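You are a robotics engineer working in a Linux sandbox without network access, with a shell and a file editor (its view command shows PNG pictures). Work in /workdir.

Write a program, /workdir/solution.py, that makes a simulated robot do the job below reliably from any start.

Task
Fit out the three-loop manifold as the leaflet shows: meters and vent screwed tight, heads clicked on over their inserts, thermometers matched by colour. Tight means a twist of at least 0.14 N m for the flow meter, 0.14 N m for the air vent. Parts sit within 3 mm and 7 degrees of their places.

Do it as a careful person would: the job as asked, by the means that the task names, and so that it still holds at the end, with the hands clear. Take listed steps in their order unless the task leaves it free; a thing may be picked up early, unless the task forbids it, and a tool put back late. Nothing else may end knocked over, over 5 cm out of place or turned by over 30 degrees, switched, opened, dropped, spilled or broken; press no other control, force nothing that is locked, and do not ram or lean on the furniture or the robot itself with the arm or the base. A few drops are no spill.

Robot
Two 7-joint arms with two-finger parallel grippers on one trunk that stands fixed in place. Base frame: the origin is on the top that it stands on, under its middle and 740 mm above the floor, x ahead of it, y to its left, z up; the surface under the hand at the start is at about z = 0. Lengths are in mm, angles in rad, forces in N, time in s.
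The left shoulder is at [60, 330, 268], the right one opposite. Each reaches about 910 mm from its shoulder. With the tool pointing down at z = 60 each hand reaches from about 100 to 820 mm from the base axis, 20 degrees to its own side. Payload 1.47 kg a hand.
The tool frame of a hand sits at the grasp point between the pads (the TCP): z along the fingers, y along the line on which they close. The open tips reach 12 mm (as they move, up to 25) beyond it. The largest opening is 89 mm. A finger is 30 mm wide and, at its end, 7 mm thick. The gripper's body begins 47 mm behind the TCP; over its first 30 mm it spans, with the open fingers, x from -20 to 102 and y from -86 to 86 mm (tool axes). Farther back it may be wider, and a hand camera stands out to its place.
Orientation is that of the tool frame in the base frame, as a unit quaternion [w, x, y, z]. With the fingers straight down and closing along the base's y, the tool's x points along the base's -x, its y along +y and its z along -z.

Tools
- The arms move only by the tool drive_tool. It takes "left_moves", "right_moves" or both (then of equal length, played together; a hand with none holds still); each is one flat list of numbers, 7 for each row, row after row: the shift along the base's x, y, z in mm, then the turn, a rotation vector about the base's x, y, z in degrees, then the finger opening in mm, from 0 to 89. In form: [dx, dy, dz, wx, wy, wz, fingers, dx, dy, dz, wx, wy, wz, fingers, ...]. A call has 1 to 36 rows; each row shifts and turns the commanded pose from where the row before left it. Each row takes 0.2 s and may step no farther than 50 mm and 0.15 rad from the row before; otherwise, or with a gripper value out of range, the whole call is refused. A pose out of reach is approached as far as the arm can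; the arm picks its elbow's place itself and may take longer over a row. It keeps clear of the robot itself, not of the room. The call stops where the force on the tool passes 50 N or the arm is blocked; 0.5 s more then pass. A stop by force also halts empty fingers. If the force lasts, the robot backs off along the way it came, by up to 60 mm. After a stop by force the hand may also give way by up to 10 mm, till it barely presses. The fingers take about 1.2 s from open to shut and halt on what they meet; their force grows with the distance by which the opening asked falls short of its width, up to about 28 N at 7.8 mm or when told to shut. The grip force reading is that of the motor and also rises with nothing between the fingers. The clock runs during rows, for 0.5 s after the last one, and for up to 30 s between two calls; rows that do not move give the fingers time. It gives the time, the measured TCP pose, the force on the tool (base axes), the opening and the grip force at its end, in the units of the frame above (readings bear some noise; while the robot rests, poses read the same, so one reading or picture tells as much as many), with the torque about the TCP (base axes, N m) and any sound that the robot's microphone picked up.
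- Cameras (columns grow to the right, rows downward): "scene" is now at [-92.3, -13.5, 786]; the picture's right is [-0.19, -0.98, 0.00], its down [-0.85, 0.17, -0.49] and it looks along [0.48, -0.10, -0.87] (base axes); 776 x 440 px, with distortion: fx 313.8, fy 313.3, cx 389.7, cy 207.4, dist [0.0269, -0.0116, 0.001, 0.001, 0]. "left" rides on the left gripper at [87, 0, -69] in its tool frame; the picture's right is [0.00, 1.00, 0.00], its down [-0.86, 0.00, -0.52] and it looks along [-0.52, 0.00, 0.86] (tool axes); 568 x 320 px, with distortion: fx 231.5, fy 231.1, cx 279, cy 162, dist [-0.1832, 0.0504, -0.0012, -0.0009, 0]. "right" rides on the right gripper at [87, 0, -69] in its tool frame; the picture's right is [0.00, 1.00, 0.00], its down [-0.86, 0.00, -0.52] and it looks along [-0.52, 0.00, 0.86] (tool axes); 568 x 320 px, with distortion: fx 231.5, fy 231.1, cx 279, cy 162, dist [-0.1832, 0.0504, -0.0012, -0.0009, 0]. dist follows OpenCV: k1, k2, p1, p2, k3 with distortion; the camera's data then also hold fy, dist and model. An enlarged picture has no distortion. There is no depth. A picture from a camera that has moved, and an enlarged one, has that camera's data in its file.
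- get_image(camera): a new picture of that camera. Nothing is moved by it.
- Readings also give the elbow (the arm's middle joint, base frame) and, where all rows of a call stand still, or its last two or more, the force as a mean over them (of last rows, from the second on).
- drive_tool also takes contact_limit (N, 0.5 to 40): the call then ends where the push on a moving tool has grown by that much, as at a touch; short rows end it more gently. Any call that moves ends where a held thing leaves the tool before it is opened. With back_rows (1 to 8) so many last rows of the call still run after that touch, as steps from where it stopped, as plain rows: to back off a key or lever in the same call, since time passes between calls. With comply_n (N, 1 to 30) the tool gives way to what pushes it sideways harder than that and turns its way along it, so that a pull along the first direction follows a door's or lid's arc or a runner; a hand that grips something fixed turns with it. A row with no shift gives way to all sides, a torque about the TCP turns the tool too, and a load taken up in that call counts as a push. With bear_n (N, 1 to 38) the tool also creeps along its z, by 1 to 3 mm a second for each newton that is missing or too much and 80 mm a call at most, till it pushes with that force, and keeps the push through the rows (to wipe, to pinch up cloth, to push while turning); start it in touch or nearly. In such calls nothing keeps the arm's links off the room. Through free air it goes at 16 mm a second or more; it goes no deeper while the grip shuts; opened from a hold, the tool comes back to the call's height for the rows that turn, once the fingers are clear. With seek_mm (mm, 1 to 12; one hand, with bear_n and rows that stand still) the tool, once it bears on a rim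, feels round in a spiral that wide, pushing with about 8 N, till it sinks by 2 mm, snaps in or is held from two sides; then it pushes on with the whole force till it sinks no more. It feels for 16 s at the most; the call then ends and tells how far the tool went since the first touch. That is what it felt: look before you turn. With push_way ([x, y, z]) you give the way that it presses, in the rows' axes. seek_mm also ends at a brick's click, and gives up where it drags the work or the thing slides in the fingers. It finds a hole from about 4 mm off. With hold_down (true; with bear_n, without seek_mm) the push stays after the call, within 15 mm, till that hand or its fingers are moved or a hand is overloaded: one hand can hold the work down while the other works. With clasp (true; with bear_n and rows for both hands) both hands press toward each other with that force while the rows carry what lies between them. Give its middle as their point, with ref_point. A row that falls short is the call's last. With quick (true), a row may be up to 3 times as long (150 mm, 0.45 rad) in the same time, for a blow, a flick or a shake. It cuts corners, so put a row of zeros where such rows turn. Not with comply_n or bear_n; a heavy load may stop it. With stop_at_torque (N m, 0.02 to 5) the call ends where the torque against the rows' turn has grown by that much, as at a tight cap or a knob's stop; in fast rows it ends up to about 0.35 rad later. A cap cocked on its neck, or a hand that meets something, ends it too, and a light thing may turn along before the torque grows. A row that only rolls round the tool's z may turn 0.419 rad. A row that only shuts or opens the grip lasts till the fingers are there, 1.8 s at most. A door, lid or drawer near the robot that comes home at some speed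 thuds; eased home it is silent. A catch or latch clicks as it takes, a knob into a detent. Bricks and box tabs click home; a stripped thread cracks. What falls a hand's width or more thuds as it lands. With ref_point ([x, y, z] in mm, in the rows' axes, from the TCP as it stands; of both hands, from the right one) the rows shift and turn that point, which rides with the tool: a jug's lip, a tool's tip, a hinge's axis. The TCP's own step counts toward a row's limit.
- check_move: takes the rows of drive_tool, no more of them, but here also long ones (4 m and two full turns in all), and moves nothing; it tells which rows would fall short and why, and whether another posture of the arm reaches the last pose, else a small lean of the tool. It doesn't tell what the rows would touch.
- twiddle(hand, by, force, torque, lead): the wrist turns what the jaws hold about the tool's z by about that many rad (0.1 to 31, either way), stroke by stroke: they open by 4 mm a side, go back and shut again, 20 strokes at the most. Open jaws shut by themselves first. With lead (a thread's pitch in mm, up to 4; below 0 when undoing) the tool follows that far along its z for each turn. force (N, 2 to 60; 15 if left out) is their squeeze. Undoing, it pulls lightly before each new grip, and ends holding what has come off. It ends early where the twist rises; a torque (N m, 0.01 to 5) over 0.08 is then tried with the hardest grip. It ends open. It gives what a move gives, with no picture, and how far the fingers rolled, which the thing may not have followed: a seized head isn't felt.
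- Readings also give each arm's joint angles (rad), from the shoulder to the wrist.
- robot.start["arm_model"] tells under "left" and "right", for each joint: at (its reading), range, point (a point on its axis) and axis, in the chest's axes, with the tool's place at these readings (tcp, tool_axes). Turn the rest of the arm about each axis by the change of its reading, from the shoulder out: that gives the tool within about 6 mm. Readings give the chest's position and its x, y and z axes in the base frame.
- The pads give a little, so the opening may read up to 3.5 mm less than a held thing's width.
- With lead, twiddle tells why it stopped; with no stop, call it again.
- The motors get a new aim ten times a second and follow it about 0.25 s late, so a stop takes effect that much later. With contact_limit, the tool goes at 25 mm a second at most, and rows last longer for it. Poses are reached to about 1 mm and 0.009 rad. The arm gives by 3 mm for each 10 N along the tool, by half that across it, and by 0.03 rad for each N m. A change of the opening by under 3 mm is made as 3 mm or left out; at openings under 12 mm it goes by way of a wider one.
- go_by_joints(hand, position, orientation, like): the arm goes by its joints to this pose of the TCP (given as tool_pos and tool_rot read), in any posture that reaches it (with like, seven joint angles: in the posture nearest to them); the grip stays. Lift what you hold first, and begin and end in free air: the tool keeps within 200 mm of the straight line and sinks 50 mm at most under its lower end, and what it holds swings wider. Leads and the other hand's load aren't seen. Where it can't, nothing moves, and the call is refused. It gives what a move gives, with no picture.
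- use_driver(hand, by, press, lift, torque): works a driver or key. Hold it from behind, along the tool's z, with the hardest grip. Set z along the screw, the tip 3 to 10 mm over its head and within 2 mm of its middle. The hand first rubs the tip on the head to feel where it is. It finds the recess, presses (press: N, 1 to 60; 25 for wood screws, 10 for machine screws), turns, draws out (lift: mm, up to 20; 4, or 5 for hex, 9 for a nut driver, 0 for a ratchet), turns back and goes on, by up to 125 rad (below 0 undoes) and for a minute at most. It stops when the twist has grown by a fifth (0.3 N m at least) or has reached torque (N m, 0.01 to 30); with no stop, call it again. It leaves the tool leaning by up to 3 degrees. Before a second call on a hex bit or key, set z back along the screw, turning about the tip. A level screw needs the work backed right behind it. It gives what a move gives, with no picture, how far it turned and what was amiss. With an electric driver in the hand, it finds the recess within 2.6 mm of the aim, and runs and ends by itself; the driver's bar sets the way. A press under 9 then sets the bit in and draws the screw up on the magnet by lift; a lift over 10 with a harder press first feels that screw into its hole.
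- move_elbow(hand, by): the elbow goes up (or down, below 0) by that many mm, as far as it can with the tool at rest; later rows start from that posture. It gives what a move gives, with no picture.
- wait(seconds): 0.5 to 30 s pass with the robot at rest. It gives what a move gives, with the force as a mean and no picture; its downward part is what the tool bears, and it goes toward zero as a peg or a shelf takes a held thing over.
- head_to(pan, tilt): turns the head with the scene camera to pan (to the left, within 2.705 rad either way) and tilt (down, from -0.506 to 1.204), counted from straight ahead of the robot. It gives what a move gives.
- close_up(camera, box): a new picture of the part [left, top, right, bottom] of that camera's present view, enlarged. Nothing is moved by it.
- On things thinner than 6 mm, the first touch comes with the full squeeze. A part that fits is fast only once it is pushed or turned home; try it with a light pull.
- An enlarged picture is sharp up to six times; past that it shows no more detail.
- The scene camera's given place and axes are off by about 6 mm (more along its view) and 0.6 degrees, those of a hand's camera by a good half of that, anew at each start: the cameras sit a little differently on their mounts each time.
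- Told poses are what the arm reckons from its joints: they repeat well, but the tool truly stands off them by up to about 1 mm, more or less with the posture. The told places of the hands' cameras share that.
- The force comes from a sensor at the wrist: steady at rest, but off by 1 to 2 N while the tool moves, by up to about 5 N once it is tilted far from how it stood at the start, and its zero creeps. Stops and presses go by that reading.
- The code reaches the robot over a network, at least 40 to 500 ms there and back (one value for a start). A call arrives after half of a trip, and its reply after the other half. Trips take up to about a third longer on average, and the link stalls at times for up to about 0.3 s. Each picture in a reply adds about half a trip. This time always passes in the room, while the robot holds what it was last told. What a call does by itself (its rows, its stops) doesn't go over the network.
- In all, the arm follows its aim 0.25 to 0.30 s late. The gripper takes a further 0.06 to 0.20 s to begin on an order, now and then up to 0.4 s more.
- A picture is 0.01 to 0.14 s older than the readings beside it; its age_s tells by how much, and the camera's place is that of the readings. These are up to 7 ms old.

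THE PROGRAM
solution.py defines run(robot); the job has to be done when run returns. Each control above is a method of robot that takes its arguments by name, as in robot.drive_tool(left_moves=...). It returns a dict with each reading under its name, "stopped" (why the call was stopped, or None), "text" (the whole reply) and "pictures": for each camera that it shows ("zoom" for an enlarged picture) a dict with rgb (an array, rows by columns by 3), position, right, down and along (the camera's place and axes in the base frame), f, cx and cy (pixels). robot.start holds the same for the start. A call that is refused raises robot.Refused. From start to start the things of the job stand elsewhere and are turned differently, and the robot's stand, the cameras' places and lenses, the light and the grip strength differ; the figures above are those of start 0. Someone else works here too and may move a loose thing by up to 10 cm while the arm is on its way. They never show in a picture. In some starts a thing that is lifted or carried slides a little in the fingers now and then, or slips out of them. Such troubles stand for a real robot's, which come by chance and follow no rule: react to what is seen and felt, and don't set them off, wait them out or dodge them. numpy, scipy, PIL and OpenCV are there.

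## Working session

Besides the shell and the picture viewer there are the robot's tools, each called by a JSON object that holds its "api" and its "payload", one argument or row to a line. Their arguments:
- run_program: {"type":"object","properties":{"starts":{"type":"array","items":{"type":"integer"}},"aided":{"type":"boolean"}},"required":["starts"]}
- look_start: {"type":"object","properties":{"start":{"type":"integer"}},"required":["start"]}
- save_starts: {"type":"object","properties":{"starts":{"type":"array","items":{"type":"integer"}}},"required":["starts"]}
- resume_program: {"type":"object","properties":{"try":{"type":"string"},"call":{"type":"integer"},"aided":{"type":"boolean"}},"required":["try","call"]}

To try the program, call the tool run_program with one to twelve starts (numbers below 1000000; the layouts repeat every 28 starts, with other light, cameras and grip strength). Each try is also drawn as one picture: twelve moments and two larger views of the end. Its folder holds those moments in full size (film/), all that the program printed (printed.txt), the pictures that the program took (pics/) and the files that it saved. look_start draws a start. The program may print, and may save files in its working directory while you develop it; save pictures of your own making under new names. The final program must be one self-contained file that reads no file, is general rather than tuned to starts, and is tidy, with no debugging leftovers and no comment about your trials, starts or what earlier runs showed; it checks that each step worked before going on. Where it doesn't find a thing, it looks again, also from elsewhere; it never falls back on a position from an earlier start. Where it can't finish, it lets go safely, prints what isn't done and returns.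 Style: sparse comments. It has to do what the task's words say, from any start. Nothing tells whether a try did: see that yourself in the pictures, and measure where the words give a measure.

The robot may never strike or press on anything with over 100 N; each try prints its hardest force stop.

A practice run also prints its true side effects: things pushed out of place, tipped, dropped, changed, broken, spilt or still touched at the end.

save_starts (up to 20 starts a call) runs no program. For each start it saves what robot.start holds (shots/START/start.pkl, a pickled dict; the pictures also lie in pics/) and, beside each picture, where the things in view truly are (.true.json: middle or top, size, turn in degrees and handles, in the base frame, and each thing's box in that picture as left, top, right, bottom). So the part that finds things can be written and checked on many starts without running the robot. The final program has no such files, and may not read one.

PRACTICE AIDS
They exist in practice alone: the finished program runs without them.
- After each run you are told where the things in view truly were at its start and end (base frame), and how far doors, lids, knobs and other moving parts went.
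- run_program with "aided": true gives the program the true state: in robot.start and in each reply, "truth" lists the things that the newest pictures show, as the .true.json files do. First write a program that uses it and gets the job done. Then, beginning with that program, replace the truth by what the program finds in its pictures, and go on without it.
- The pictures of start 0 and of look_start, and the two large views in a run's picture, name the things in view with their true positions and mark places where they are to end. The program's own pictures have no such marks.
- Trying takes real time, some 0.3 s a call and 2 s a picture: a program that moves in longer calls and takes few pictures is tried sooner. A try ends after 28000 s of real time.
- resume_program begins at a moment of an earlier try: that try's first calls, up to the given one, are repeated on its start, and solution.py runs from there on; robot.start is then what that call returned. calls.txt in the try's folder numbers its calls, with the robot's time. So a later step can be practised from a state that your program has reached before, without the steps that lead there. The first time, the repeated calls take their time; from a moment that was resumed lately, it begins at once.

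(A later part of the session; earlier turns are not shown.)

```bash
cd /workdir && cat src/9_job.py
```

```text
# ---------------------------------------------------------------- the job

TWIST, LEAD = 0.28, 1.5     # N m to which threads are tightened, mm per turn
APPROACH = 26               # height over a mouth at which a held part is measured for the last time
DETOUR = 2.5                # cost of putting a part down and taking it anew


def fit_hold(hold, view, p, R):
    """The hold as a view from the hand at this pose shows it; the part may have slid down between the pads.

    Fitted are its slide, its shifts across and along the pads, its twist, and the error of the camera's depth.
    """
    foot, axes = hold.part_at(p, R)
    pivot, sag = p + 12 * R[:, 2], -way_up(R)
    ways = np.stack([sag, R[:, 1], np.cross(sag, R[:, 1]), np.zeros(3), R @ GAZE], 1)

    def pose_of(x):
        twist = turn(R[:, 1] * x[3])
        return pivot + ways @ x + twist @ (foot - pivot), twist @ axes

    def fit_from(x, sigma, spans):
        return fit_edges(hold.kind.body, [view], pose_of, x, sigma, spans)

    best = fit_from(np.zeros(5), vec(1.2, 0.3, 1.0, 0.02, 2), (2.5, 1.2))
    for enough, slides in ((0.75, (0, 6)), (0.45, (12, 18, 24))):
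        if best.support < enough:
            fits = [fit_from(vec(slide, 0, 0, angle, 0), vec(4, 0.3, 1.5, 0.15, 2), (4, 2, 1.2))
                    for slide, angle in grid(slides, (-0.2, 0, 0.2))]
            best = max([best] + fits, key=lambda fit: fit.support + 0.07 * (fit is best) - 0.011 * abs(fit.x[0]))
    seen, axes = pose_of(best.x * (1, 1, 1, 1, 0))
    if best.support < 0.3 or (norm(seen - foot) < 1.5 and abs(best.x[3]) < 0.045):
        return hold
    return replace(hold, p=(p - seen) @ axes, R=axes.T @ R)


def line_up(arm, hold, foot):
    """The tool pose at which a part, held like this, stands upright with its foot at a point."""
    p, R = arm.pose
    R = between(hold.part_at(p, R)[1][:, 2], Z) @ R
    return foot + R @ hold.R.T @ hold.p, R


class Fitter:
    """Brings the parts to their ports one by one and fastens them."""

    def __init__(self, robot):
        self.bench = Bench(robot)

    def fit_out(self):
        self.bench.take_stock()
        for port in self.bench.ports:
            self.complete(port)

    def complete(self, port):
        impasses = 0
        for attempt in range(16):
            try:
                if port.part is None:
                    self.fetch(port, attempt)
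                if port.part:
                    return self.fasten(port)
            except Trouble as trouble:
                print(f"{port.kind.name}: {trouble}")
                self.recover()
                impasses += isinstance(trouble, Impasse)
                if impasses == 3:
                    break
        raise Trouble(f"the {port.kind.name} could not be fitted")

    def recover(self):
        """Leaves both hands empty and in free air."""
        for arm in self.bench.arms:
            for _ in range(3):
                with suppress(Trouble):
                    if self.still_holds(arm):
                        self.put_down(arm)
            with suppress(Trouble):
                if arm.hold:
                    self.lower(arm, arm.pose[0] * (1, 1, 0))
                arm.withdraw()
            arm.above = None

    # ------------------------------------------------------------ taking

    def fetch(self, port, attempt):
        """Brings a part nearer to its port: into it if it can be gripped for that, else to a better place."""
        bench = self.bench
        part = bench.locate(port.kind)
        goals = port_goals(port.foot(port.kind.entry))
        direct = self.plan(part, side_holds(part.kind), lambda arm: goals)
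        aside = self.plan_aside(part) if direct.cost > DETOUR + 1 else direct
        part.failures += 1
        if direct.arm and direct.cost <= aside.cost + DETOUR + attempt:
            self.take(part, direct)
            self.set_in(direct.arm, port, direct.setting)
        elif aside.arm:
            self.take(part, aside)
            self.put_down(aside.arm, aside.setting)
        else:
            self.unblock(part)

    def plan(self, part, holds, goals_for):
        """The best grasp of either arm; after failures other ones get their chance."""
        bench, jitter = self.bench, 0.5 * min(part.failures, 3)
        grasps = [Planner(arm, bench.obstacles(but=part), goals_for(arm)).grasp(part, holds, bench.dice, jitter)
                  for arm in bench.arms_for(part.middle)]
        return min(grasps, key=lambda grasp: grasp.cost, default=Grasp(np.inf))

    def resting_goals(self, arm, part, uprights):
        """Poses on the table in which an arm may leave a part, handy for the arms that get to its port."""
        bench = self.bench
        mouth = next(port.mouth for port in bench.ports if port.kind is part.kind and not port.is_done)
        takers = [other for other in bench.arms_for(mouth) if norm((mouth - other.other.shoulder)[:2]) > 230]
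        return table_goals(part.kind, bench.free_spots(arm, part), uprights, takers)

    def plan_aside(self, part):
        return self.plan(part, side_holds(part.kind) + pinches(part.kind),
                         lambda arm: self.resting_goals(arm, part, [part.axis[2] > 0.75]))

    def unblock(self, part):
        raise Impasse("it cannot be gripped")

    def take(self, part, grasp):
        bench, arm, hold, stand = self.bench, grasp.arm, grasp.hold, grasp.stand
        arm.grip(grasp.opening)
        arm.hover(stand)
        shapes = bench.obstacles(but=part)
        seen = refine(part, [arm.view(part.middle, 55)], shapes)
        shift = (seen.middle - part.middle) @ stand.R[:, 1]
        if (seen.score < 0.25 and part.failures < 3) or abs(shift) > 4:
            raise Trouble("it is no longer where it was")
        target = stand.p + stand.R[:, 1] * shift * (seen.score > 0.4) * 0.7
        arm.glide(target + stand.rise * way_up(stand.R), stand.R)
        if arm.glide(target, step=3, contact_limit=4) and norm(arm.pose[0] - target) > 2.5:
            raise Trouble("the fingers met something on their way down")
        gap = arm.grip(0)
        if not (hold.width - 4 < gap < hold.width + 2 if hold.is_firm else gap > 8):
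            arm.grip(max(grasp.opening, gap + 4))
            raise Trouble(f"the fingers shut to {gap:.0f} mm, not on the part as planned")
        p, R = arm.pose
        miss = (p - stand.p) @ R * (1, 0, 1)
        arm.hold = replace(hold, p=hold.p + hold.R @ miss)
        bench.parts.remove(part)
        if distance(bench.holders, part.p + 3 * part.axis, 1) > 0:
            way = way_out(shapes, part, p, R, hold.width)
            if way.any():
                arm.glide(p + way + 3 * Z, step=3, contact_limit=6)
        arm.withdraw()

    # ------------------------------------------------------------ carrying and putting

    def still_holds(self, arm):
        if arm.hold and arm.gap < arm.hold.width - 4:
            self.bench.link.call("wait", seconds=1)
            if arm.gap < 2.5:
                self.bench.last_seen[arm.hold.kind] = arm.pose[0]
                arm.hold = None
            else:
                arm.hold = replace(arm.hold, width=arm.gap, is_firm=False)
        return arm.hold is not None

    def measure_hold(self, arm):
        """Checks how the part sits in the fingers; tells how far its foot has strayed from what was thought."""
        if not self.still_holds(arm):
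            raise Trouble("it slipped out of the fingers")
        before = self.held_part(arm)
        if arm.hold.is_firm:
            arm.hold = fit_hold(arm.hold, arm.view(before.middle, 45), *arm.pose)
        return norm(self.held_part(arm).p - before.p)

    def held_part(self, arm):
        foot, axes = arm.hold.part_at(*arm.pose)
        return Part(arm.hold.kind, foot, axes[:, 2], CREDIBLE + 0.2)

    def carry(self, arm, goals, stand):
        """Brings the held part over the stand, or else over the best of the goals that the arm gets to."""
        for _ in range(4):
            stand = stand or Planner(arm, self.bench.obstacles(), goals).setting(arm.hold)
            if stand.p is None:
                break
            with suppress(Trouble):
                arm.hover(stand)
                return stand
            self.measure_hold(arm)
            stand = None
        raise Trouble("it cannot be brought to its place as it is held")

    def let_go(self, arm):
        arm.hold = None
        arm.grip(min(arm.gap + RELEASE, WIDEST))

    def lower(self, arm, target):
        """Lowers the held part until it bears on something, and leaves it there."""
        arm.above = arm.above or arm.pose[0][2]
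        arm.glide(target, step=2, contact_limit=3)
        if self.still_holds(arm):
            self.bench.parts.append(self.held_part(arm))
            self.let_go(arm)
        arm.withdraw()

    def put_down(self, arm, stand=None):
        arm.withdraw()
        if self.measure_hold(arm) > 4:
            stand = None
        stand = self.carry(arm, self.resting_goals(arm, self.held_part(arm), [False, True]), stand)
        arm.glide(stand.p + 22 * way_up(stand.R), stand.R, step=10, contact_limit=5)
        self.lower(arm, stand.p - 20 * way_up(stand.R))

    def set_in(self, arm, port, stand):
        """Puts the held part into the mouth of its port and lets go."""
        kind, goals = port.kind, port_goals(port.foot(port.kind.entry))
        self.carry(arm, goals, stand if self.measure_hold(arm) < 4 else None)
        for _ in range(4):
            if not arm.hold.is_firm:
                break
            stopped = arm.glide(*line_up(arm, arm.hold, port.foot(-APPROACH)), step=10, contact_limit=5)
            if self.measure_hold(arm) > 4:
                self.carry(arm, goals, None)
            elif not stopped and self.enter(arm, port):
                if kind is INSERT:
                    arm.press(22, self.held_part(arm).p[2] - port.foot(kind.seat + 1)[2])
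                port.fill(kind.entry)
                self.let_go(arm)
                return arm.withdraw()
        raise Trouble("it does not go into the port")

    def enter(self, arm, port):
        """Lowers the held part into the mouth, feeling round for it if need be; tells whether it is in."""
        def is_in():
            return arm.gap < 2.5 or port.mouth[2] - self.held_part(arm).p[2] > port.kind.caught

        arm.glide(*line_up(arm, arm.hold, port.foot(4 - APPROACH)), step=3)
        arm.glide(arm.pose[0] - (APPROACH + port.kind.entry) * Z, step=1.8, contact_limit=3)
        arm.push(9, 7)
        if not is_in():
            arm.drive(arm.rows_to(arm.pose[0]) * 4, seek_mm=5, bear_n=6, push_way=[0, 0, -1])
        return is_in()

    # ------------------------------------------------------------ fastening

    def come_over(self, port):
        """Brings a hand over the part in a port; gives its arm and the way in which it is to touch the part."""
        bench, kind = self.bench, port.kind
        goals = port_goals(port.foot(kind.seat))
        ways = [(top_hold(kind), touches(kind)[0])] if kind in (METER, VENT) else [(t, t) for t in touches(kind)]
        for _ in range(4):
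            planners = [Planner(arm, bench.obstacles(but=port.part), goals) for arm in bench.arms_for(port.mouth)]
            choices = [(planner.setting(hold), planner.arm, touch) for planner in planners for hold, touch in ways]
            stand, arm, touch = min(choices, key=lambda way: way[0].cost + 0.7 * way[1].is_parked + way[2].cost)
            if stand.p is None:
                break
            with suppress(Trouble):
                arm.grip(touch.width)
                arm.hover(stand)
                return arm, touch
        raise Trouble("no hand gets over its port")

    def feel(self, arm, port, touch):
        """Sets the finger tips on the part in a port; tells how far it stands above its seat."""
        seated, R = line_up(arm, touch, port.foot(port.kind.seat))
        above = seated + (port.kind.seat + 10) * Z
        if arm.pose[0][2] < above[2] - 3:
            arm.glide(vec(*arm.pose[0][:2], above[2]), step=8)
        arm.glide(above, R, step=12, contact_limit=4)
        arm.grip(touch.width)
        arm.glide(seated - 6 * Z, step=1.5, contact_limit=2.5)
        excess = arm.pose[0][2] - seated[2]
        if excess < -4:
            port.part = None
            self.bench.last_seen[port.kind] = port.mouth
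            raise Trouble("it is not in its port")
        port.fill(port.kind.seat - excess)
        return excess

    def screw(self, arm, port):
        """Turns the part in a port until it is tight."""
        hold = top_hold(port.kind)
        arm.glide(arm.pose[0] + 7 * Z)
        arm.grip(hold.width + 13)
        target = port.part.p + hold.p
        if arm.glide(target, step=3, contact_limit=4) and norm(arm.pose[0] - target) > 2.5:
            raise Trouble("the fingers do not get round it")
        for _ in range(4):
            reply = self.bench.link.call("twiddle", hand=arm.hand, by=25, force=15, torque=TWIST, lead=LEAD)
            arm.opening = arm.gap
            if "rose to the torque" in reply["text"]:
                return
        raise Trouble("it does not get tight")

    def fasten(self, port):
        """Screws or presses the part in a port home, and feels that it is."""
        arm, touch = self.come_over(port)
        excess = self.feel(arm, port, touch)
        if port.kind in (METER, VENT):
            self.screw(arm, port)
            excess = self.feel(arm, port, touch)
        else:
            is_fast = port.kind is not HEAD
            for force in (34, 43) if port.kind in (INSERT, HEAD) else (6, 12):
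                if excess > 1.2 or not is_fast:
                    is_fast |= arm.press(force, excess + 3)
                    excess = self.feel(arm, port, touch)
        arm.withdraw()
        if excess > 2:
            raise Trouble(f"it stands {excess:.0f} mm above its seat")
        port.is_done = True


def run(robot):
    fitter = Fitter(robot)
    try:
        fitter.fit_out()
    except Trouble as trouble:
        print(f"Stopped: {trouble}")
        fitter.recover()
    for arm in fitter.bench.arms:
        with suppress(Trouble):
            arm.park()
    missing = [kind.name for k, (kind, _) in enumerate(PORTS)
               if not fitter.bench.ports or not fitter.bench.ports[k].is_done]
    print("Not done: " + ", ".join(missing) if missing else "The manifold is fitted out.")
```

```bash
cd /workdir && cat src/8_plan.py src/2_kit.py
```

```text
# ---------------------------------------------------------------- choosing grasps

STEEPEST = rad(67)
AZIMUTHS = rad(np.arange(0, 360, 15))
RELEASE = 9


@dataclass(eq=False)
class Hold:
    """A part between the pads: the tool's pose in the part's frame."""
    kind: Kind
    p: np.ndarray
    R: np.ndarray
    width: float
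    cost: float = 0.0
    is_firm: bool = True

    def part_at(self, p, R):
        """The part's pose when the tool has this one."""
        return p - R @ self.R.T @ self.p, R @ self.R.T

    @property
    def balls(self):
        body = self.kind.body
        balls = np.array([(0, 0, z, r + 1) for z0, z1, r, *_ in body.tiers
                          for z in np.linspace(z0 + 3, z1 - 3, int((z1 - z0) / 14) + 2)])
        return np.hstack([(balls[:, :3] - self.p) @ self.R, balls[:, 3:]])


@cache
def side_holds(kind):
    """Ways to hold a part across its axis."""
    found = []
    for rank, (z0, z1, r) in enumerate(kind.grips):
        tip, balls = tip_reach(2 * r), hand_balls(2 * r + 3.2)
        line = Z * np.linspace(z0, z1, 30)[:, None]
        anchors = np.linspace(z0, z1, 7)[1::2] if z1 - z0 > 20 else [(z0 + z1) / 2]
        leans = rad([0, 15, 28, 37, 45, 53, 62, 76, 90, 105, 120, 135, 150])
        for lean, flip, anchor, across, depth in grid(leans, (0, np.pi), anchors, (-9, -4.5, 0, 4.5, 9), (2, 5, 9, 15)):
            R = spin(1, lean) @ DOWN @ spin(2, flip)
            p = Z * anchor - R @ vec(across, 0, tip - depth)
            x, _, z = ((line - p) @ R).T
            inset = np.min([15 - np.abs(x), tip - z, z - tip + PAD_LENGTH], 0)
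            length = (z1 - z0) * (inset > 1.5).mean()
            if length > 6 and (distance(kind.body.shapes, carried(balls, p, R), 50) - balls[:, 3]).min() > 1.3:
                cost = 0.08 * max(min(z1 - z0, 20) - length, 0) + 0.1 * max(8 - inset.max(), 0) + 0.01 * abs(across)
                found.append(Hold(kind, p, R, 2 * r, cost + 1.5 * rank))
    return found


@cache
def pinches(kind):
    """Ways to pinch a lying part askew or by its ends; they serve to move it aside."""
    found = []
    middle = Z * kind.body.length / 2
    skin = kind.body.surface(1.0) - middle
    for skew in rad([angle for angle in range(10, 360, 10) if angle != 180]):
        R = spin(1, np.pi / 2) @ DOWN @ spin(2, skew)
        x, y, z = (skin @ R).T
        ends = [(x[end], z[end]) for end in (y < y.min() + 1.2, y > y.max() - 1.2)]
        width = 2 * round(np.ptp(y) / 2)
        for across, depth in grid(np.arange(-16, 17, 4), (0, 3, 7, 11)):
            insets = [np.minimum(15 - np.abs(x + across), depth + 1 - z) for x, z in ends]
            touches = [x[inset > 2.5] for (x, _), inset in zip(ends, insets)]
            if all(map(len, touches)):
                askew = np.abs(touches[0][:, None] - touches[1]).min() / width
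                cost = 1.0 + 3 * askew + 0.2 * max(8 - min(map(max, insets)), 0)
                if askew < 0.45:
                    p = middle - R @ vec(across, -(y.min() + y.max()) / 2, tip_reach(width) - depth)
                    found.append(Hold(kind, p, R, width, cost, is_firm=False))
    return found


@cache
def touches(kind):
    """Ways to set the finger tips on top of a part: upright, or else leaning on their edge."""
    opening, top = (8, 26) if kind is INSERT else (0, kind.body.length)
    found = [Hold(kind, Z * (top + tip_reach(opening)), DOWN, opening)]
    for lean, flip in grid(rad([20, 32, 42]), (0, np.pi)):
        R = spin(1, lean) @ DOWN @ spin(2, flip)
        edge = vec(-15 * np.sign(R[2, 0]), 0, tip_reach(opening))
        found.append(Hold(kind, Z * top - R @ edge, R, opening, 2.0))
    return found


def top_hold(kind):
    """The way to hold a part from above, for screwing it."""
    low, high, radius = kind.grips[0]
    return Hold(kind, Z * (max(low + 1, high - 24) + tip_reach(2 * radius)), DOWN, 2 * radius)


def way_up(R):
    """The way in which a tool rises without moving across its pads."""
    return unit(Z - R[..., 2:, 1] * R[..., 1])


def leeway(shapes, p, R, openings, rises=(0,)):
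    """The clearance of the hand at tool poses (n) over these finger openings and heights above them."""
    balls = np.vstack([hand_balls(opening)[:None if k == 0 else -24] for k, opening in enumerate(openings)])
    centres = carried(balls, p, R)
    up = way_up(R)[:, None]
    return np.min([clearance(shapes, centres + rise * up, balls[:, 3], 8) for rise in rises], 0)


@dataclass
class Stand:
    """A tool pose at the work, and the posture above it from which the hand goes straight there."""
    p: np.ndarray
    R: np.ndarray
    rise: float
    q: np.ndarray
    cost: float


@dataclass
class Grasp:
    """How an arm takes a part, and where it lets go of it."""
    cost: float
    arm: Arm = None
    hold: Hold = None
    opening: float = 0.0
    stand: Stand = None
    setting: Stand = None


class Planner:
    """Finds how one arm takes a part and sets it down at one of the goals (places, rotations, costs)."""

    def __init__(self, arm, shapes, goals):
        self.arm, self.shapes, self.goals = arm, shapes + TRUNK, goals
        self.reaches, self.settings = {}, {}

    def stand(self, p, R, rise):
        key = tuple((p / 25).round()), tuple(R.round(2).ravel())
        if key not in self.reaches:
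            low, cost = self.arm.posture(p, R, pull=0.01)
            high = None if low is None else self.arm.posture(p + rise * way_up(R), R, near=low, pull=2.0)[0]
            cost += self.arm.doubt(p, R) + 0.004 * max(norm(p - self.arm.shoulder) - 600, 0)
            self.reaches[key] = cost if high is not None and np.abs(high - low).max() < 0.7 else np.inf, low
        cost, low = self.reaches[key]
        return Stand(p, R, rise, low, cost)

    def setting(self, hold):
        """The best stand for letting go of a part that is held like this."""
        if hold not in self.settings:
            places, turns, costs = self.goals
            p, R = places + turns @ hold.p, turns @ hold.R
            tilts = np.arccos(np.clip(-R[:, 2, 2], -1, 1))
            rows = np.flatnonzero((tilts < STEEPEST + 0.1) & (np.abs(R[:, 2, 1]) < 0.3))
            room = leeway(self.shapes, p[rows], R[rows], (hold.width + RELEASE, hold.width), (0, 14, 35))
            costs = costs[rows] + 0.12 * (8 - room) + 0.5 * tilts[rows] ** 2
            best = Stand(None, None, 0, None, np.inf)
            for k in np.argsort(costs):
                if room[k] > 1.5 and costs[k] < best.cost - 0.2:
                    stand = self.stand(p[rows[k]], R[rows[k]], max(70, 125 - p[rows[k], 2]))
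                    stand.cost += costs[k]
                    best = min(best, stand, key=lambda choice: choice.cost)
            self.settings[hold] = best
        return self.settings[hold]

    def grasp(self, part, holds, dice, jitter=0.0):
        """The best way to take a part by one of these holds."""
        flat = spin(2, np.arctan2(-part.axis[1], -part.axis[0])) @ spin(1, -angle_of(part.axis, Z))
        turns = flat @ spin(2, AZIMUTHS)
        usable = [hold for hold in holds if ((self.goals[1] @ hold.R)[:, 2, 2] < -np.cos(STEEPEST)).any()]
        which = np.repeat(np.arange(len(usable)), len(turns))
        p = np.concatenate([part.p + turns @ hold.p for hold in usable])
        R = np.concatenate([turns @ hold.R for hold in usable])
        widths = np.array([hold.width for hold in usable])[which]
        tilts, slopes = np.arccos(np.clip(-R[:, 2, 2], -1, 1)), np.abs(R[:, 2, 1])
        costs = np.array([hold.cost for hold in usable])[which] + 0.5 * tilts ** 2 + 2.5 * slopes
        costs += jitter * dice.random(len(costs))
        lowest = p[:, 2] + tip_reach(widths) * R[:, 2, 2] - 15.5 * np.abs(R[:, 2, 0]) - (widths / 2 + 9) * slopes
        rows = np.flatnonzero((tilts < STEEPEST) & (slopes < 0.53) & (lowest > 1.5))
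        rows = rows[np.argsort(costs[rows])]
        near = [shape for shape in self.shapes if shape.distance(part.middle[None])[0] < 300]
        best = Grasp(np.inf)
        for start in range(0, len(rows), 400):
            chunk = rows[start:start + 400]
            if costs[chunk[0]] + 1.0 > best.cost:
                break
            slack, openings = np.zeros(len(chunk)), np.zeros(len(chunk))
            for width in np.unique(widths[chunk]):
                for margin in (2.5, 4.5, 7.0):
                    ok = np.flatnonzero((widths[chunk] == width) & (slack >= {2.5: 0, 4.5: 2.5, 7.0: 4.5}[margin]))
                    opening = width + 2 * margin
                    room = leeway(near, p[chunk[ok]], R[chunk[ok]], (opening, width))
                    ok, room = ok[room > 1], room[room > 1]
                    above = leeway(near + part.shapes, p[chunk[ok]], R[chunk[ok]], (opening,), (12, 28, 50))
                    room = np.minimum(np.minimum(room, above), margin)
                    better = room > slack[ok] - 0.3
                    slack[ok[better]], openings[ok[better]] = room[better], opening
            totals = costs[chunk] + 0.11 * np.maximum(5.5 - slack, 0) ** 2
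            for k in np.argsort(totals):
                if slack[k] > 1 and totals[k] + 1.0 < best.cost:
                    row, hold = chunk[k], usable[which[chunk[k]]]
                    stand = self.stand(p[row], R[row], max(55, 85 - lowest[row]))
                    total = totals[k] + stand.cost
                    if total < best.cost:
                        total += self.setting(hold).cost
                    if total < best.cost:
                        best = Grasp(total, self.arm, hold, openings[k], stand, self.setting(hold))
        return best


def port_goals(foot):
    return np.tile(foot, (len(AZIMUTHS), 1)), spin(2, AZIMUTHS), np.zeros(len(AZIMUTHS))


def table_goals(kind, spots, uprights, arms):
    """Poses in which a part stands or lies at these spots, each with the cost for one of the arms to take it anew."""
    rank, azimuth, upright = grid(np.arange(len(spots)), AZIMUTHS[::3], uprights).T
    turns = spin(2, azimuth) @ spin(1, (upright - 1) * np.pi / 2)
    axes = turns[:, :, 2]
    middles = spots[rank.astype(int)] * (1, 1, 0) + kind.body.rest_height(axes[:, 2])[:, None] * Z
    tools = turns @ spin(1, (1 - upright) * np.pi / 4) @ DOWN
    costs = [min(arm.posture(middle + 15 * Z, R @ spin(2, flip), pull=0)[1] for arm in arms for flip in (0, np.pi))
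             for middle, R in zip(middles, tools)]
    return middles - axes * kind.body.length / 2, turns, np.minimum(costs, 4) + 0.05 * rank


def way_out(shapes, part, p, R, width):
    """The sideways shift from which a gripped part and the fingers can be lifted most freely."""
    skin = part.p + part.kind.body.surface(5.0) @ part.R.T
    fingers = hand_balls(width)[:-24]
    centres = np.vstack([skin, carried(fingers, p, R)])
    radii = np.concatenate([np.zeros(len(skin)), fingers[:, 3]])
    shifts = grid(np.arange(-21, 22, 3), np.arange(-21, 22, 3), [0])
    steps = [(0.5, 3), (1, 3), (1, 12), (1, 22), (1, 34), (1, 48), (1, 64)]
    near = [shape for shape in shapes if shape.distance(part.middle[None])[0] < 110]
    room = np.mean([np.minimum((distance(near, centres + (share * shifts + rise * Z)[:, None], 14) - radii).min(1), 1.5)
                    for share, rise in steps], 0)
    return shifts[np.argmax(room - 0.06 * norm(shifts, axis=1))]


@dataclass(eq=False)
class Kind:
    name: str
    body: Lathe
    colour: int     # what it is spotted by
    grips: tuple    # stretches (from, to, radius) that may be gripped, the best first
    tilts: tuple    # degrees from upright at which it rests on a level top
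    sunk: float     # depth at which it stands in its holder
    caught: float   # depth under the port's mouth from which it may be let go of
    entry: float    # depth at which it rests before it is fastened
    seat: float     # depth at which it is home


def dial(name, colour):
    body = Lathe([(0, 20, 3.7, 1, 0, PALE), (20, 35, 20, 1.5, 1.5, colour)], face=(16.3, PALE))
    return Kind(name, body, colour, ((21.5, 33.5, 20),), (0, 50, 90, 180), 19.5, 8, 20, 20)


METER = Kind("flow meter", Lathe([(0, 10, 6.7, 1, 0, BRASS), (10, 27, 14, 1.5, 1.5, RED), (27, 62, 7, 0, 1.5, GLASS)]),
             RED, ((11.5, 25.5, 14), (29, 60, 7)), (0, 54, 90, 100, 180), 10, 1.5, 5.5, 10)
VENT = Kind("air vent", Lathe([(0, 10, 5.5, 1, 0, BRASS), (10, 50, 16, 1.5, 1.5, BRASS), (50, 60, 4.5, 0, 1, DARK)]),
            BRASS, ((11.5, 48.5, 16),), (0, 90), 10, 1.5, 5.5, 10)
INSERT = Kind("valve insert", Lathe([(0, 12, 7, 1.2, 0, BRASS), (12, 26, 11.6, 1.5, 1.5, BRASS), (26, 30, 1.6, 0, 0.3, PALE)]),
              BRASS, ((13.5, 24.5, 11.6),), (0, 67, 90, 157), 12, 1.5, 2.5, 12)
HEAD = Kind("actuator head", Lathe([(0, 2.4, 20, 1, 0, PALE), (2.4, 9.9, 20, 0, 0, PALE), (9.9, 54, 20, 0, 1.5, PALE)],
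                                   face=(8, BLUE), bore=13, seams=(2.4, 9.9)),
            PALE, ((2, 52, 20),), (0, 90, 180), 0, -4, 5.5, 13.5)
RED_DIAL, BLUE_DIAL = dial("red thermometer", RED), dial("blue thermometer", BLUE)
KINDS = (METER, VENT, INSERT, HEAD, RED_DIAL, BLUE_DIAL)

# The manifold's frame lies on the table under its middle loop, with x from the return to the flow bar.
LOOPS = (65, 0, -65)
PORTS = ([(METER, vec(46, y, 94.5)) for y in LOOPS] + [(VENT, vec(46, -127.7, 94.5))]
         + [(kind, vec(-46, y, 77.5)) for kind in (INSERT, HEAD) for y in LOOPS]
         + [(RED_DIAL, vec(46, 137, 100.3)), (BLUE_DIAL, vec(-46, 137, 80.3))])
RIMS = {METER: (12.2, 9.0), VENT: (10.6, 7.5), INSERT: (12.5, 8.4), RED_DIAL: (8.8, 5.4), BLUE_DIAL: (8.8, 5.4)}
BOARD = box((-99, 99), (-180.5, 229), (0, 12))
HOLDERS = (vec(60, 85, 12), vec(25, 115, 12))
LEAFLET = vec(96.5, 210, 265)


def manifold_shapes():
    shapes = [BOARD] + [box((-86, 86), (y - 11, y + 11), (10, 15.5)) for y in (-97.5, 101)]
    for x, z, foot in ((46, 65, 6), (-46, 45, 4)):
        shapes += [box((x - 16, x + 16), (-151.5, 163), (z - 16, z + 16)), rod((x, -161, z), (x, 219, z), 14),
                   rod((x, 163, z), (x, 174, z), 16), box((x - 21, x + 21), (192, 206), (z + 10, z + 33))]
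        shapes += [box((x - 16, x + 16), (y - 11, y + 11), (10, z)) for y in (-97.5, 101)]
        shapes += [rod((x, y, z), (x - 37, y, z), 10.5) for y in LOOPS]
        shapes += [rod((x, y, z), (x, y, z + 16 + foot), 16 if x < 0 else 14.5) for y in LOOPS]
    return shapes + [rod(mouth - 25 * Z, mouth, RIMS[kind][0]) for kind, mouth in PORTS if kind in RIMS]


@dataclass(eq=False)
class Part:
    kind: Kind
    p: np.ndarray
    axis: np.ndarray
    score: float = 0.0
    at_rest: bool = False
    sightings: int = 0
    failures: int = 0

    @property
    def R(self):
        return between(Z, self.axis)

    @property
    def middle(self):
        return self.p + self.axis * self.kind.body.length / 2

    @cached_property
    def shapes(self):
        return [shape.moved(self.p, self.R) for shape in self.kind.body.shapes]
```

```bash
cd /workdir && cat src/9_bench.py src/4_body.py
```

```text
# ---------------------------------------------------------------- keeping track of the table

UNSEEN = [box((120, 800), (-800, 800), (0, 150)), box((430, 800), (-520, 520), (0, 265))]
TABLE_CELLS = grid(np.arange(0, 561, 35), np.arange(-770, 771, 35), [15])
CREDIBLE = 0.45


@dataclass(eq=False)
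class Port:
    """A place on the manifold, with the part that stands in it."""
    kind: Kind
    mouth: np.ndarray
    part: Part = None
    is_done: bool = False

    def foot(self, depth):
        return self.mouth - depth * Z

    def fill(self, depth):
        self.part = Part(self.kind, self.foot(depth), Z)


class Bench:
    """What is known of the things on the table, and the ways to look for them."""

    def __init__(self, robot):
        self.link = Link(robot)
        self.dice = np.random.default_rng(0)
        self.manifold, self.clutter = [], UNSEEN
        self.holders, self.parts, self.ports = [], [], []
        self.overview, self.span, self.last_seen = None, None, {}
        self.arms = [Arm(self.link, hand, self.obstacles) for hand in HANDS]
        self.arms[0].other, self.arms[1].other = self.arms[::-1]

    def fixtures(self):
        """All that is known to be neither wood nor a loose part."""
        fitted = [shape for port in self.ports if port.part for shape in port.part.shapes]
        return self.manifold[1:] + self.clutter + fitted

    def obstacles(self, but=None):
        loose = [shape for part in self.parts for shape in part.shapes]
        shapes = self.manifold[:1] + self.fixtures() + self.holders + loose
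        return [shape for shape in shapes if not but or shape not in but.shapes]

    def arms_for(self, point):
        """The arms that may reach a point, the nearer one first."""
        arms = sorted(self.arms, key=lambda arm: norm(arm.shoulder - point))
        return [arm for arm in arms if norm(arm.shoulder - point) < 820]

    def look(self, arm, point, reach, half_height, slants, bearings=None, away=()):
        if bearings is None:
            bearings = np.arange(-180, 180, 45) + self.dice.uniform(0, 45)
        arm.aim(point, reach, slants, bearings, away)
        arm.grip(WIDEST)
        view = arm.view(point, half_height)
        view.blinds.append(rod(arm.shoulder, link_frames(arm.hand, arm.joints)[3][0], 70))
        return view

    def scan(self, arm, cells, first, slants):
        """Gives views that together show these cells of the table, beginning near a point."""
        while len(cells) > 1:
            seed = cells[norm(cells - first, axis=1).argmin()]
            point = cells[norm(cells - seed, axis=1) < 190].mean(0)
            try:
                view = self.look(arm, point, 400, 135, slants)
            except Trouble:
                cells = cells[(norm(cells - point, axis=1) > 60) & (norm(cells - seed, axis=1) > 40)]
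                continue
            tried = norm(cells - point, axis=1) < max(50, norm(cells - point, axis=1).min() + 1)
            cells = cells[~tried & ~self.in_sight(view, cells)]
            yield view

    def in_sight(self, view, points):
        blinds = view.blinds + self.fixtures() + TRUNK
        return view.shows(view.project(points), 22) & ~hidden(blinds, points, view.eye, 0, 8, view.eye[2], 60)

    def cells(self):
        """The cells of the table on which a part may lie."""
        return TABLE_CELLS[distance(self.clutter + TRUNK, TABLE_CELLS, 10) > 5]

    def find_manifold(self):
        """A first place for the manifold from the head's camera; notes what stands round it."""
        height, width = self.link.robot.start["pictures"]["scene"]["rgb"].shape[:2]
        for pan, tilt in ((0.0, 0.98), (0.35, 1.1), (-0.35, 1.1)):
            self.link.call("head_to", pan=pan, tilt=tilt)
            reply = self.link.call("close_up", camera="scene", box=[0, 0, width, height])
            view = View(next(iter(reply["pictures"].values())), "scene", np.ones(3), np.zeros(6))
            view.balance(table_gain(view, grid(np.arange(60, 450, 15), np.arange(-450, 450, 15), [0])))
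            p, R, score = spot_manifold(view)
            if score > 3:
                self.overview, self.clutter = view, spot_leaflet(view) + spot_clutter(view)
                self.manifold = [shape.moved(p, R) for shape in manifold_shapes()]
                return p, R
        raise Trouble("the manifold is not to be seen")

    def view_ports(self, arm, middle):
        """Views of the empty manifold from all round, which also show how the camera sits on the hand."""
        views = []
        for bearing, reach, slants in ((-125, 290, (0, 22)), (-45, 220, (22, 35)), (45, 220, (0, 22)),
                                       (125, 290, (22, 35))):
            for spread in (0, 25, 50):
                with suppress(Trouble):
                    views.append(self.look(arm, middle, reach, 100, slants, (bearing - spread, bearing + spread)))
                    break
        return views

    def take_stock(self):
        """Finds the manifold, the holders and the parts."""
        for arm in self.arms * 2:
            with suppress(Trouble):
                arm.park()
        p, R = self.find_manifold()
        cells = self.cells()
        cells = cells[(np.abs(cells[:, 1] - p[1]) < 620) & (distance(self.manifold[:1], cells, 10) > 3.1)]
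        close, wide = [], {}
        for arm in self.arms:
            close += self.view_ports(arm, p + R @ vec(0, 10, 85))
            own = cells[((cells[:, 1] - p[1]) * arm.side > 150) & (cells[:, 0] > 20) & (cells[:, 0] < 500)]
            wide[arm] = list(self.scan(arm, own, p, (0, 20, 35)))
            arm.gain = np.median([table_gain(view, own * (1, 1, 0)) for view in wide[arm]], 0)
        spotted = p
        p, R, mounts = fit_manifold(close, p, R)
        self.manifold = [shape.moved(p, R) for shape in manifold_shapes()]
        self.clutter = [shape.moved(p - spotted, np.eye(3)) for shape in self.clutter]
        self.ports = [Port(kind, p + R @ mouth) for kind, mouth in PORTS]
        for arm, views in wide.items():
            arm.mount = mounts[arm.hand]
            for view in views:
                view.remount(arm.mount)
                view.balance(arm.gain)
        for half in HOLDERS:
            known = self.obstacles() + TRUNK
            found = [find_holder(half, views, known) for views in wide.values()]
            score, holder = max(found, key=lambda choice: choice[0])
            if score > 0.3:
                self.holders.append(holder)
        for views in wide.values():
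            self.note(views)
        ys = [shape.centre[1] for shape in self.holders + self.manifold + TRUNK]
        ys += [part.middle[1] for part in self.parts if part.score > CREDIBLE]
        self.span = min(ys) + 40, max(ys) - 40

    def note(self, views, near=None):
        """Takes in the parts that these views show; gives them."""
        found = find_parts(views, self.fixtures() + TRUNK, self.holders + self.manifold[:1], self.dice, near)
        found = [part for part in found if distance(self.clutter + TRUNK, part.middle, 10) > 0]
        for old in list(self.parts):
            same = [new for new in found if norm(new.middle - old.middle) < (28 if new.kind is old.kind else 14)]
            for new in same:
                new.failures = old.failures
            if same and same[0].sightings < 2 and same[0].score < min(0.5, old.score):
                found.remove(same[0])
            elif same or (near and norm((old.middle - near[0])[:2]) < 70
                          and all(self.in_sight(view, old.middle[None])[0] for view in views)):
                self.parts.remove(old)
        self.parts += found
        return found

    def inspect(self, point):
        """Takes a close look at a place from two sides; gives the parts that are there."""
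        for arm in self.arms_for(point):
            with suppress(Trouble):
                views = [self.look(arm, point, 300, 85, (0, 20, 35))]
                views.append(self.look(arm, point, 290, 85, (22, 35, 0, 48), away=[views[0].eye]))
                break
        else:
            raise Trouble(f"no camera can be aimed at {point.round()}")
        for k, holder in enumerate(self.holders):
            if holder.distance(point[None])[0] < 70:
                known = [shape for shape in self.obstacles() + TRUNK if shape is not holder]
                score, found = find_holder(holder.half, views, known, holder)
                if score > 0.4:
                    self.holders[k] = found
        return self.note(views, (point, 110))

    def search(self, kind):
        """Looks over the table until a part of this kind turns up, first where one was last seen."""
        first = self.last_seen.get(kind, self.manifold[0].centre)
        cells = self.cells()
        slants = (0, 20, 35) if self.dice.random() < 0.5 else (20, 35, 0)
        for radius in (140, 330, 2000):
            inside = norm((cells - first)[:, :2], axis=1) < radius
            ring, cells = cells[inside], cells[~inside]
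            for arm in self.arms_for(first * (1, 1, 0)) if radius < 2000 else self.arms:
                own = ring[ring[:, 1] * arm.side >= 0] if radius > 140 else ring
                for view in self.scan(arm, own, first, slants):
                    if any(part.kind is kind and part.score > 0.4 for part in self.note([view])):
                        return

    def promise(self, part):
        """How good a choice a part is to be taken next."""
        room = distance(self.obstacles(but=part) + TRUNK, part.middle, 60)
        return room + 300 * min(part.score, 0.55) - 40 * part.failures

    def check(self, guess, least=CREDIBLE):
        """The part at a guess, freshly measured, or None."""
        found = []
        with suppress(Trouble):
            found = self.inspect(np.minimum(guess.middle, (np.inf, np.inf, 45)))
        found = [part for part in found if part.kind is guess.kind and part.score > least
                 and part.sightings and norm((part.middle - guess.middle)[:2]) < 45]
        if guess in self.parts:
            self.parts.remove(guess)
        if guess.score > CREDIBLE:
            self.last_seen[guess.kind] = guess.middle
        return min(found, key=lambda part: norm(part.middle - guess.middle), default=None)

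    def locate(self, kind):
        """A loose part of this kind, freshly measured."""
        for attempt in range(6):
            guesses = [part for part in self.parts if part.kind is kind]
            if not any(guess.score > 0.4 for guess in guesses) and (attempt or not guesses):
                self.search(kind)
                guesses = [part for part in self.parts if part.kind is kind]
            if not guesses:
                break
            part = self.check(max(guesses, key=self.promise), CREDIBLE - 0.02 * attempt)
            if part:
                return part
        raise Impasse(f"no {kind.name} is to be found")

    def free_spots(self, arm, part):
        """Places on the bare table, near a part and handy for this arm, at which it can be put down."""
        spots = grid(np.arange(100, 430, 25), np.arange(*self.span, 25), [20])
        room = distance(self.obstacles(but=part) + TRUNK, spots, 110)
        bare = self.overview.share(TABLE, spots[:, None] + grid((-45, 0, 45), (-45, 0, 45), [-20])).mean(1)
        stretch = np.maximum(np.abs(norm((spots - arm.shoulder)[:, :2], axis=1) - 380) - 70, 0)
        cost = 0.002 * norm(spots - part.middle, axis=1) - 0.02 * room + 5 * (room < 60) + 0.008 * stretch - bare
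        cost -= 0.006 * distance(self.clutter, spots, 170)
        chosen = []
        for k in np.argsort(cost):
            if len(chosen) < 3 and all(norm(spots[k] - other) > 70 for other in chosen):
                chosen.append(spots[k])
        return np.array(chosen)


# ---------------------------------------------------------------- the robot's body

SHOULDERS = {"left": vec(60, 330, 268), "right": vec(60, -330, 268)}
JOINT_SIGNS = {"left": vec(-1, 1, -1, 1, -1, 1, -1), "right": np.ones(7)}
JOINT_LOW = vec(-2.7, -1.6, -1.8, 0.45, -2.4, 0.3, -2.7)
JOINT_HIGH = vec(2.7, 1.9, 1.8, 3.05, 2.4, 2.6, 2.7)
LINKS = np.array([[0, 0, 0], [0, 0, 293], [52.5, 0, 0], [-77.5, 0, 342.5], [0, 0, 0], [-76, 0, 97], [0, 0, 149.8]])
FLANGE_TO_TOOL = vec(-1, -1, 1)
LENS, GAZE = vec(87, 0, -69), unit(vec(-0.517, 0, 0.856))
PAD_HALF_WIDTH, PAD_LENGTH, WIDEST = 15.5, 39.0, 89.0

# Balls that cover the arm: link, place in the link's frame, radius. The first three are the upper arm.
ARM_BALLS = np.array([[1, 0, 0, 100, 75], [1, 0, 0, 190, 75], [3, 0, 0, 0, 90], [3, -50, 0, 75, 70],
                      [3, -77, 0, 145, 58], [3, -77, 0, 210, 58], [3, -77, 0, 275, 62], [3, -77, 0, 342, 68],
                      [5, -76, 0, 0, 52], [5, -76, 0, 50, 46]])
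TRUNK = [rod((0, 0, 0), (0, 0, 55), 62), box((-60, 27), (-35, 35), (0, 130)), rod((-8, 0, 130), (-140, 0, 640), 28),
         rod((-130, 0, 660), (-130, 0, 860), 90)]
for _shoulder in SHOULDERS.values():
    TRUNK += [rod(_shoulder * (1, 1, 0), _shoulder - 95 * Z, 68), rod(_shoulder - 95 * Z, _shoulder + 50 * Z, 84)]


def link_frames(hand, q):
    """Origins and axes of the seven links and, last, of the tool, for joint angles (..., 7)."""
    q = np.asarray(q, float) * JOINT_SIGNS[hand]
    p, R = np.broadcast_to(SHOULDERS[hand], q.shape[:-1] + (3,)), np.eye(3)
    frames = []
    for k, link in enumerate(LINKS):
        R = R @ spin(2 - k % 2, q[..., k])
        frames.append((p, R))
        p = p + R @ link
    return frames + [(p, R * FLANGE_TO_TOOL)]


def postures(hand, p, R):
    """Joint angles that reach a tool pose, sampled along the arm's spare freedom."""
    q7 = np.linspace(JOINT_LOW[6], JOINT_HIGH[6], 160)
    R6 = (R * FLANGE_TO_TOOL) @ spin(2, -q7)
    wrist = p - R[:, 2] * LINKS[6, 2] - R6 @ LINKS[5] - SHOULDERS[hand]
    upper, fore = LINKS[1] + LINKS[2], LINKS[3]
    bend = ((wrist ** 2).sum(1) - upper @ upper - fore @ fore) / (2 * norm(upper) * norm(fore))
    q4 = np.arccos(np.clip(bend, -1, 1)) + np.arctan2(upper[0], upper[2]) - np.arctan2(fore[0], fore[2])
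    R4 = spin(1, q4)

    def split(v, axis):
        along = (v * axis).sum(1)
        rest = v - along[:, None] * axis
        return along, norm(rest, axis=1) + 1e-9, unit(rest)

    inner, outer = unit(upper + R4 @ fore), unit(wrist)
    fore_along, fore_across, fore_side = split(R4[:, :, 2], inner)
    hinge_along, hinge_across, hinge_side = split(R6[:, :, 1], outer)
    swivel = -fore_along * hinge_along / (fore_across * hinge_across)
    valid = (np.abs(bend) < 1) & (np.abs(swivel) < 1)
    swivel = np.clip(swivel, -1, 1)[:, None]
    found = []
    for way in (1, -1):
        side = swivel * hinge_side + way * np.sqrt(1 - swivel ** 2) * np.cross(outer, hinge_side)
        R3 = (np.stack([outer, side, np.cross(outer, side)], -1)
              @ np.stack([inner, fore_side, np.cross(inner, fore_side)], -2))
        M = (R3 @ R4).transpose(0, 2, 1) @ R6
        q5, q6 = np.arctan2(-M[:, 0, 1], M[:, 1, 1]), np.arctan2(-M[:, 2, 0], M[:, 2, 2])
        for flip in (1, -1):
            q1 = np.arctan2(flip * R3[:, 1, 2], flip * R3[:, 0, 2])
            q2 = flip * np.arccos(np.clip(R3[:, 2, 2], -1, 1))
            q3 = np.arctan2(flip * R3[:, 2, 1], -flip * R3[:, 2, 0])
            found.append((np.stack([q1, q2, q3, q4, q5, q6, q7], 1) * JOINT_SIGNS[hand])[valid])
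    q = np.vstack(found)
    return q[((q >= JOINT_LOW) & (q <= JOINT_HIGH)).all(1)]


def strain(q):
    """How far postures are from an easy one with the elbow up."""
    cramped = np.maximum(0.35 - np.minimum(q - JOINT_LOW, JOINT_HIGH - q), 0)
    return q ** 2 @ vec(0.03, 0, 0.5, 0, 0.3, 0, 0.04) + 3 * (cramped ** 2).sum(-1)


def tip_reach(opening):
    """How far the finger tips lie beyond the TCP."""
    return np.sqrt(55 ** 2 - (opening / 2 - 9) ** 2) - 30.04


def hand_balls(opening):
    """Balls (x, y, z, radius) in the tool frame that cover the gripper; the bulky ones with some room."""
    y, z = opening / 2, tip_reach(opening)
    pivot, joint = vec(0, 35, -91), vec(0, y + 26, z - 61)
    elbow = pivot + turn(X * (0.70 - np.arcsin((y - 9) / 55))) @ vec(0, 47, 24)
    finger = [(x, y + 3.5, z - back, 3.5) for x in (-12, -6, 0, 6, 12) for back in (3.5, 9, 15, 22, 29, 35.5)]
    finger += [(x, y + out, z - 0.5, 0.5) for x in (-15, 15) for out in (0.5, 6.5)]
    finger += [(x, y + 9, z - back, 4.5) for x in (-4, 4) for back in (11, 18, 25, 32, 39)]
    finger += [(x, y + 11, z - 46, 9) for x in (-7, 7)]
    finger += [(*place + x * X, 11) for x in (-6, 6) for place in (joint, elbow, (elbow + pivot) / 2)]
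    finger = np.array(finger)
    body = [(x, side, -60, 14) for x in (-11, 11) for side in (-38, -19, 0, 19, 38)]
    body += [(0, side, back, r) for back, r in ((-80, 29), (-105, 36), (-135, 42)) for side in (r - 56, 0, 56 - r)]
    body += [(0, 0, -175, 45), (-42, 0, -100, 25), (95, 0, -83, 25), (50, 0, -113, 13), (70, 0, -101, 13)]
    return np.vstack([finger, finger * (1, -1, 1, 1), body])


def arm_balls(hand, q):
    """Centres (..., n, 3) and radii of the balls that cover the arm."""
    frames = link_frames(hand, q)
    centres = [frames[link][0] + frames[link][1] @ place for link, place in zip(ARM_BALLS[:, 0], ARM_BALLS[:, 1:4])]
    return np.stack(centres, -2), ARM_BALLS[:, 4]


def carried(balls, p, R):
    """Where balls in the tool frame are at tool poses p (..., 3), R (..., 3, 3)."""
    return p[..., None, :] + balls[:, :3] @ np.swapaxes(R, -1, -2)


def clearance(shapes, centres, radii, limit):
    """The least gap between balls (..., n) and the shapes or the table, capped at limit."""
    gaps = centres[..., 2] - radii
    for group in (radii < 12, radii >= 12):
        if group.any():
            reach = distance(shapes, centres[..., group, :], limit + radii[group].max()) - radii[group]
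            gaps[..., group] = np.minimum(gaps[..., group], reach)
    return np.minimum(gaps.min(-1), limit)


def finger_shapes(opening):
    """What the fingers hide from their own camera, in the tool frame."""
    y, z = opening / 2, tip_reach(opening)
    return [shape for side in (1, -1) for shape in (
        box((-15.5, 15.5), (side * y, side * (y + 7)), (z - PAD_LENGTH, z)),
        box((-8, 8), (side * y, side * (y + 13.5)), (z - 45, z - 7)),
        box((-15, 15), (side * (y + 2), side * (y + 36)), (-80, z - 39)))]
```

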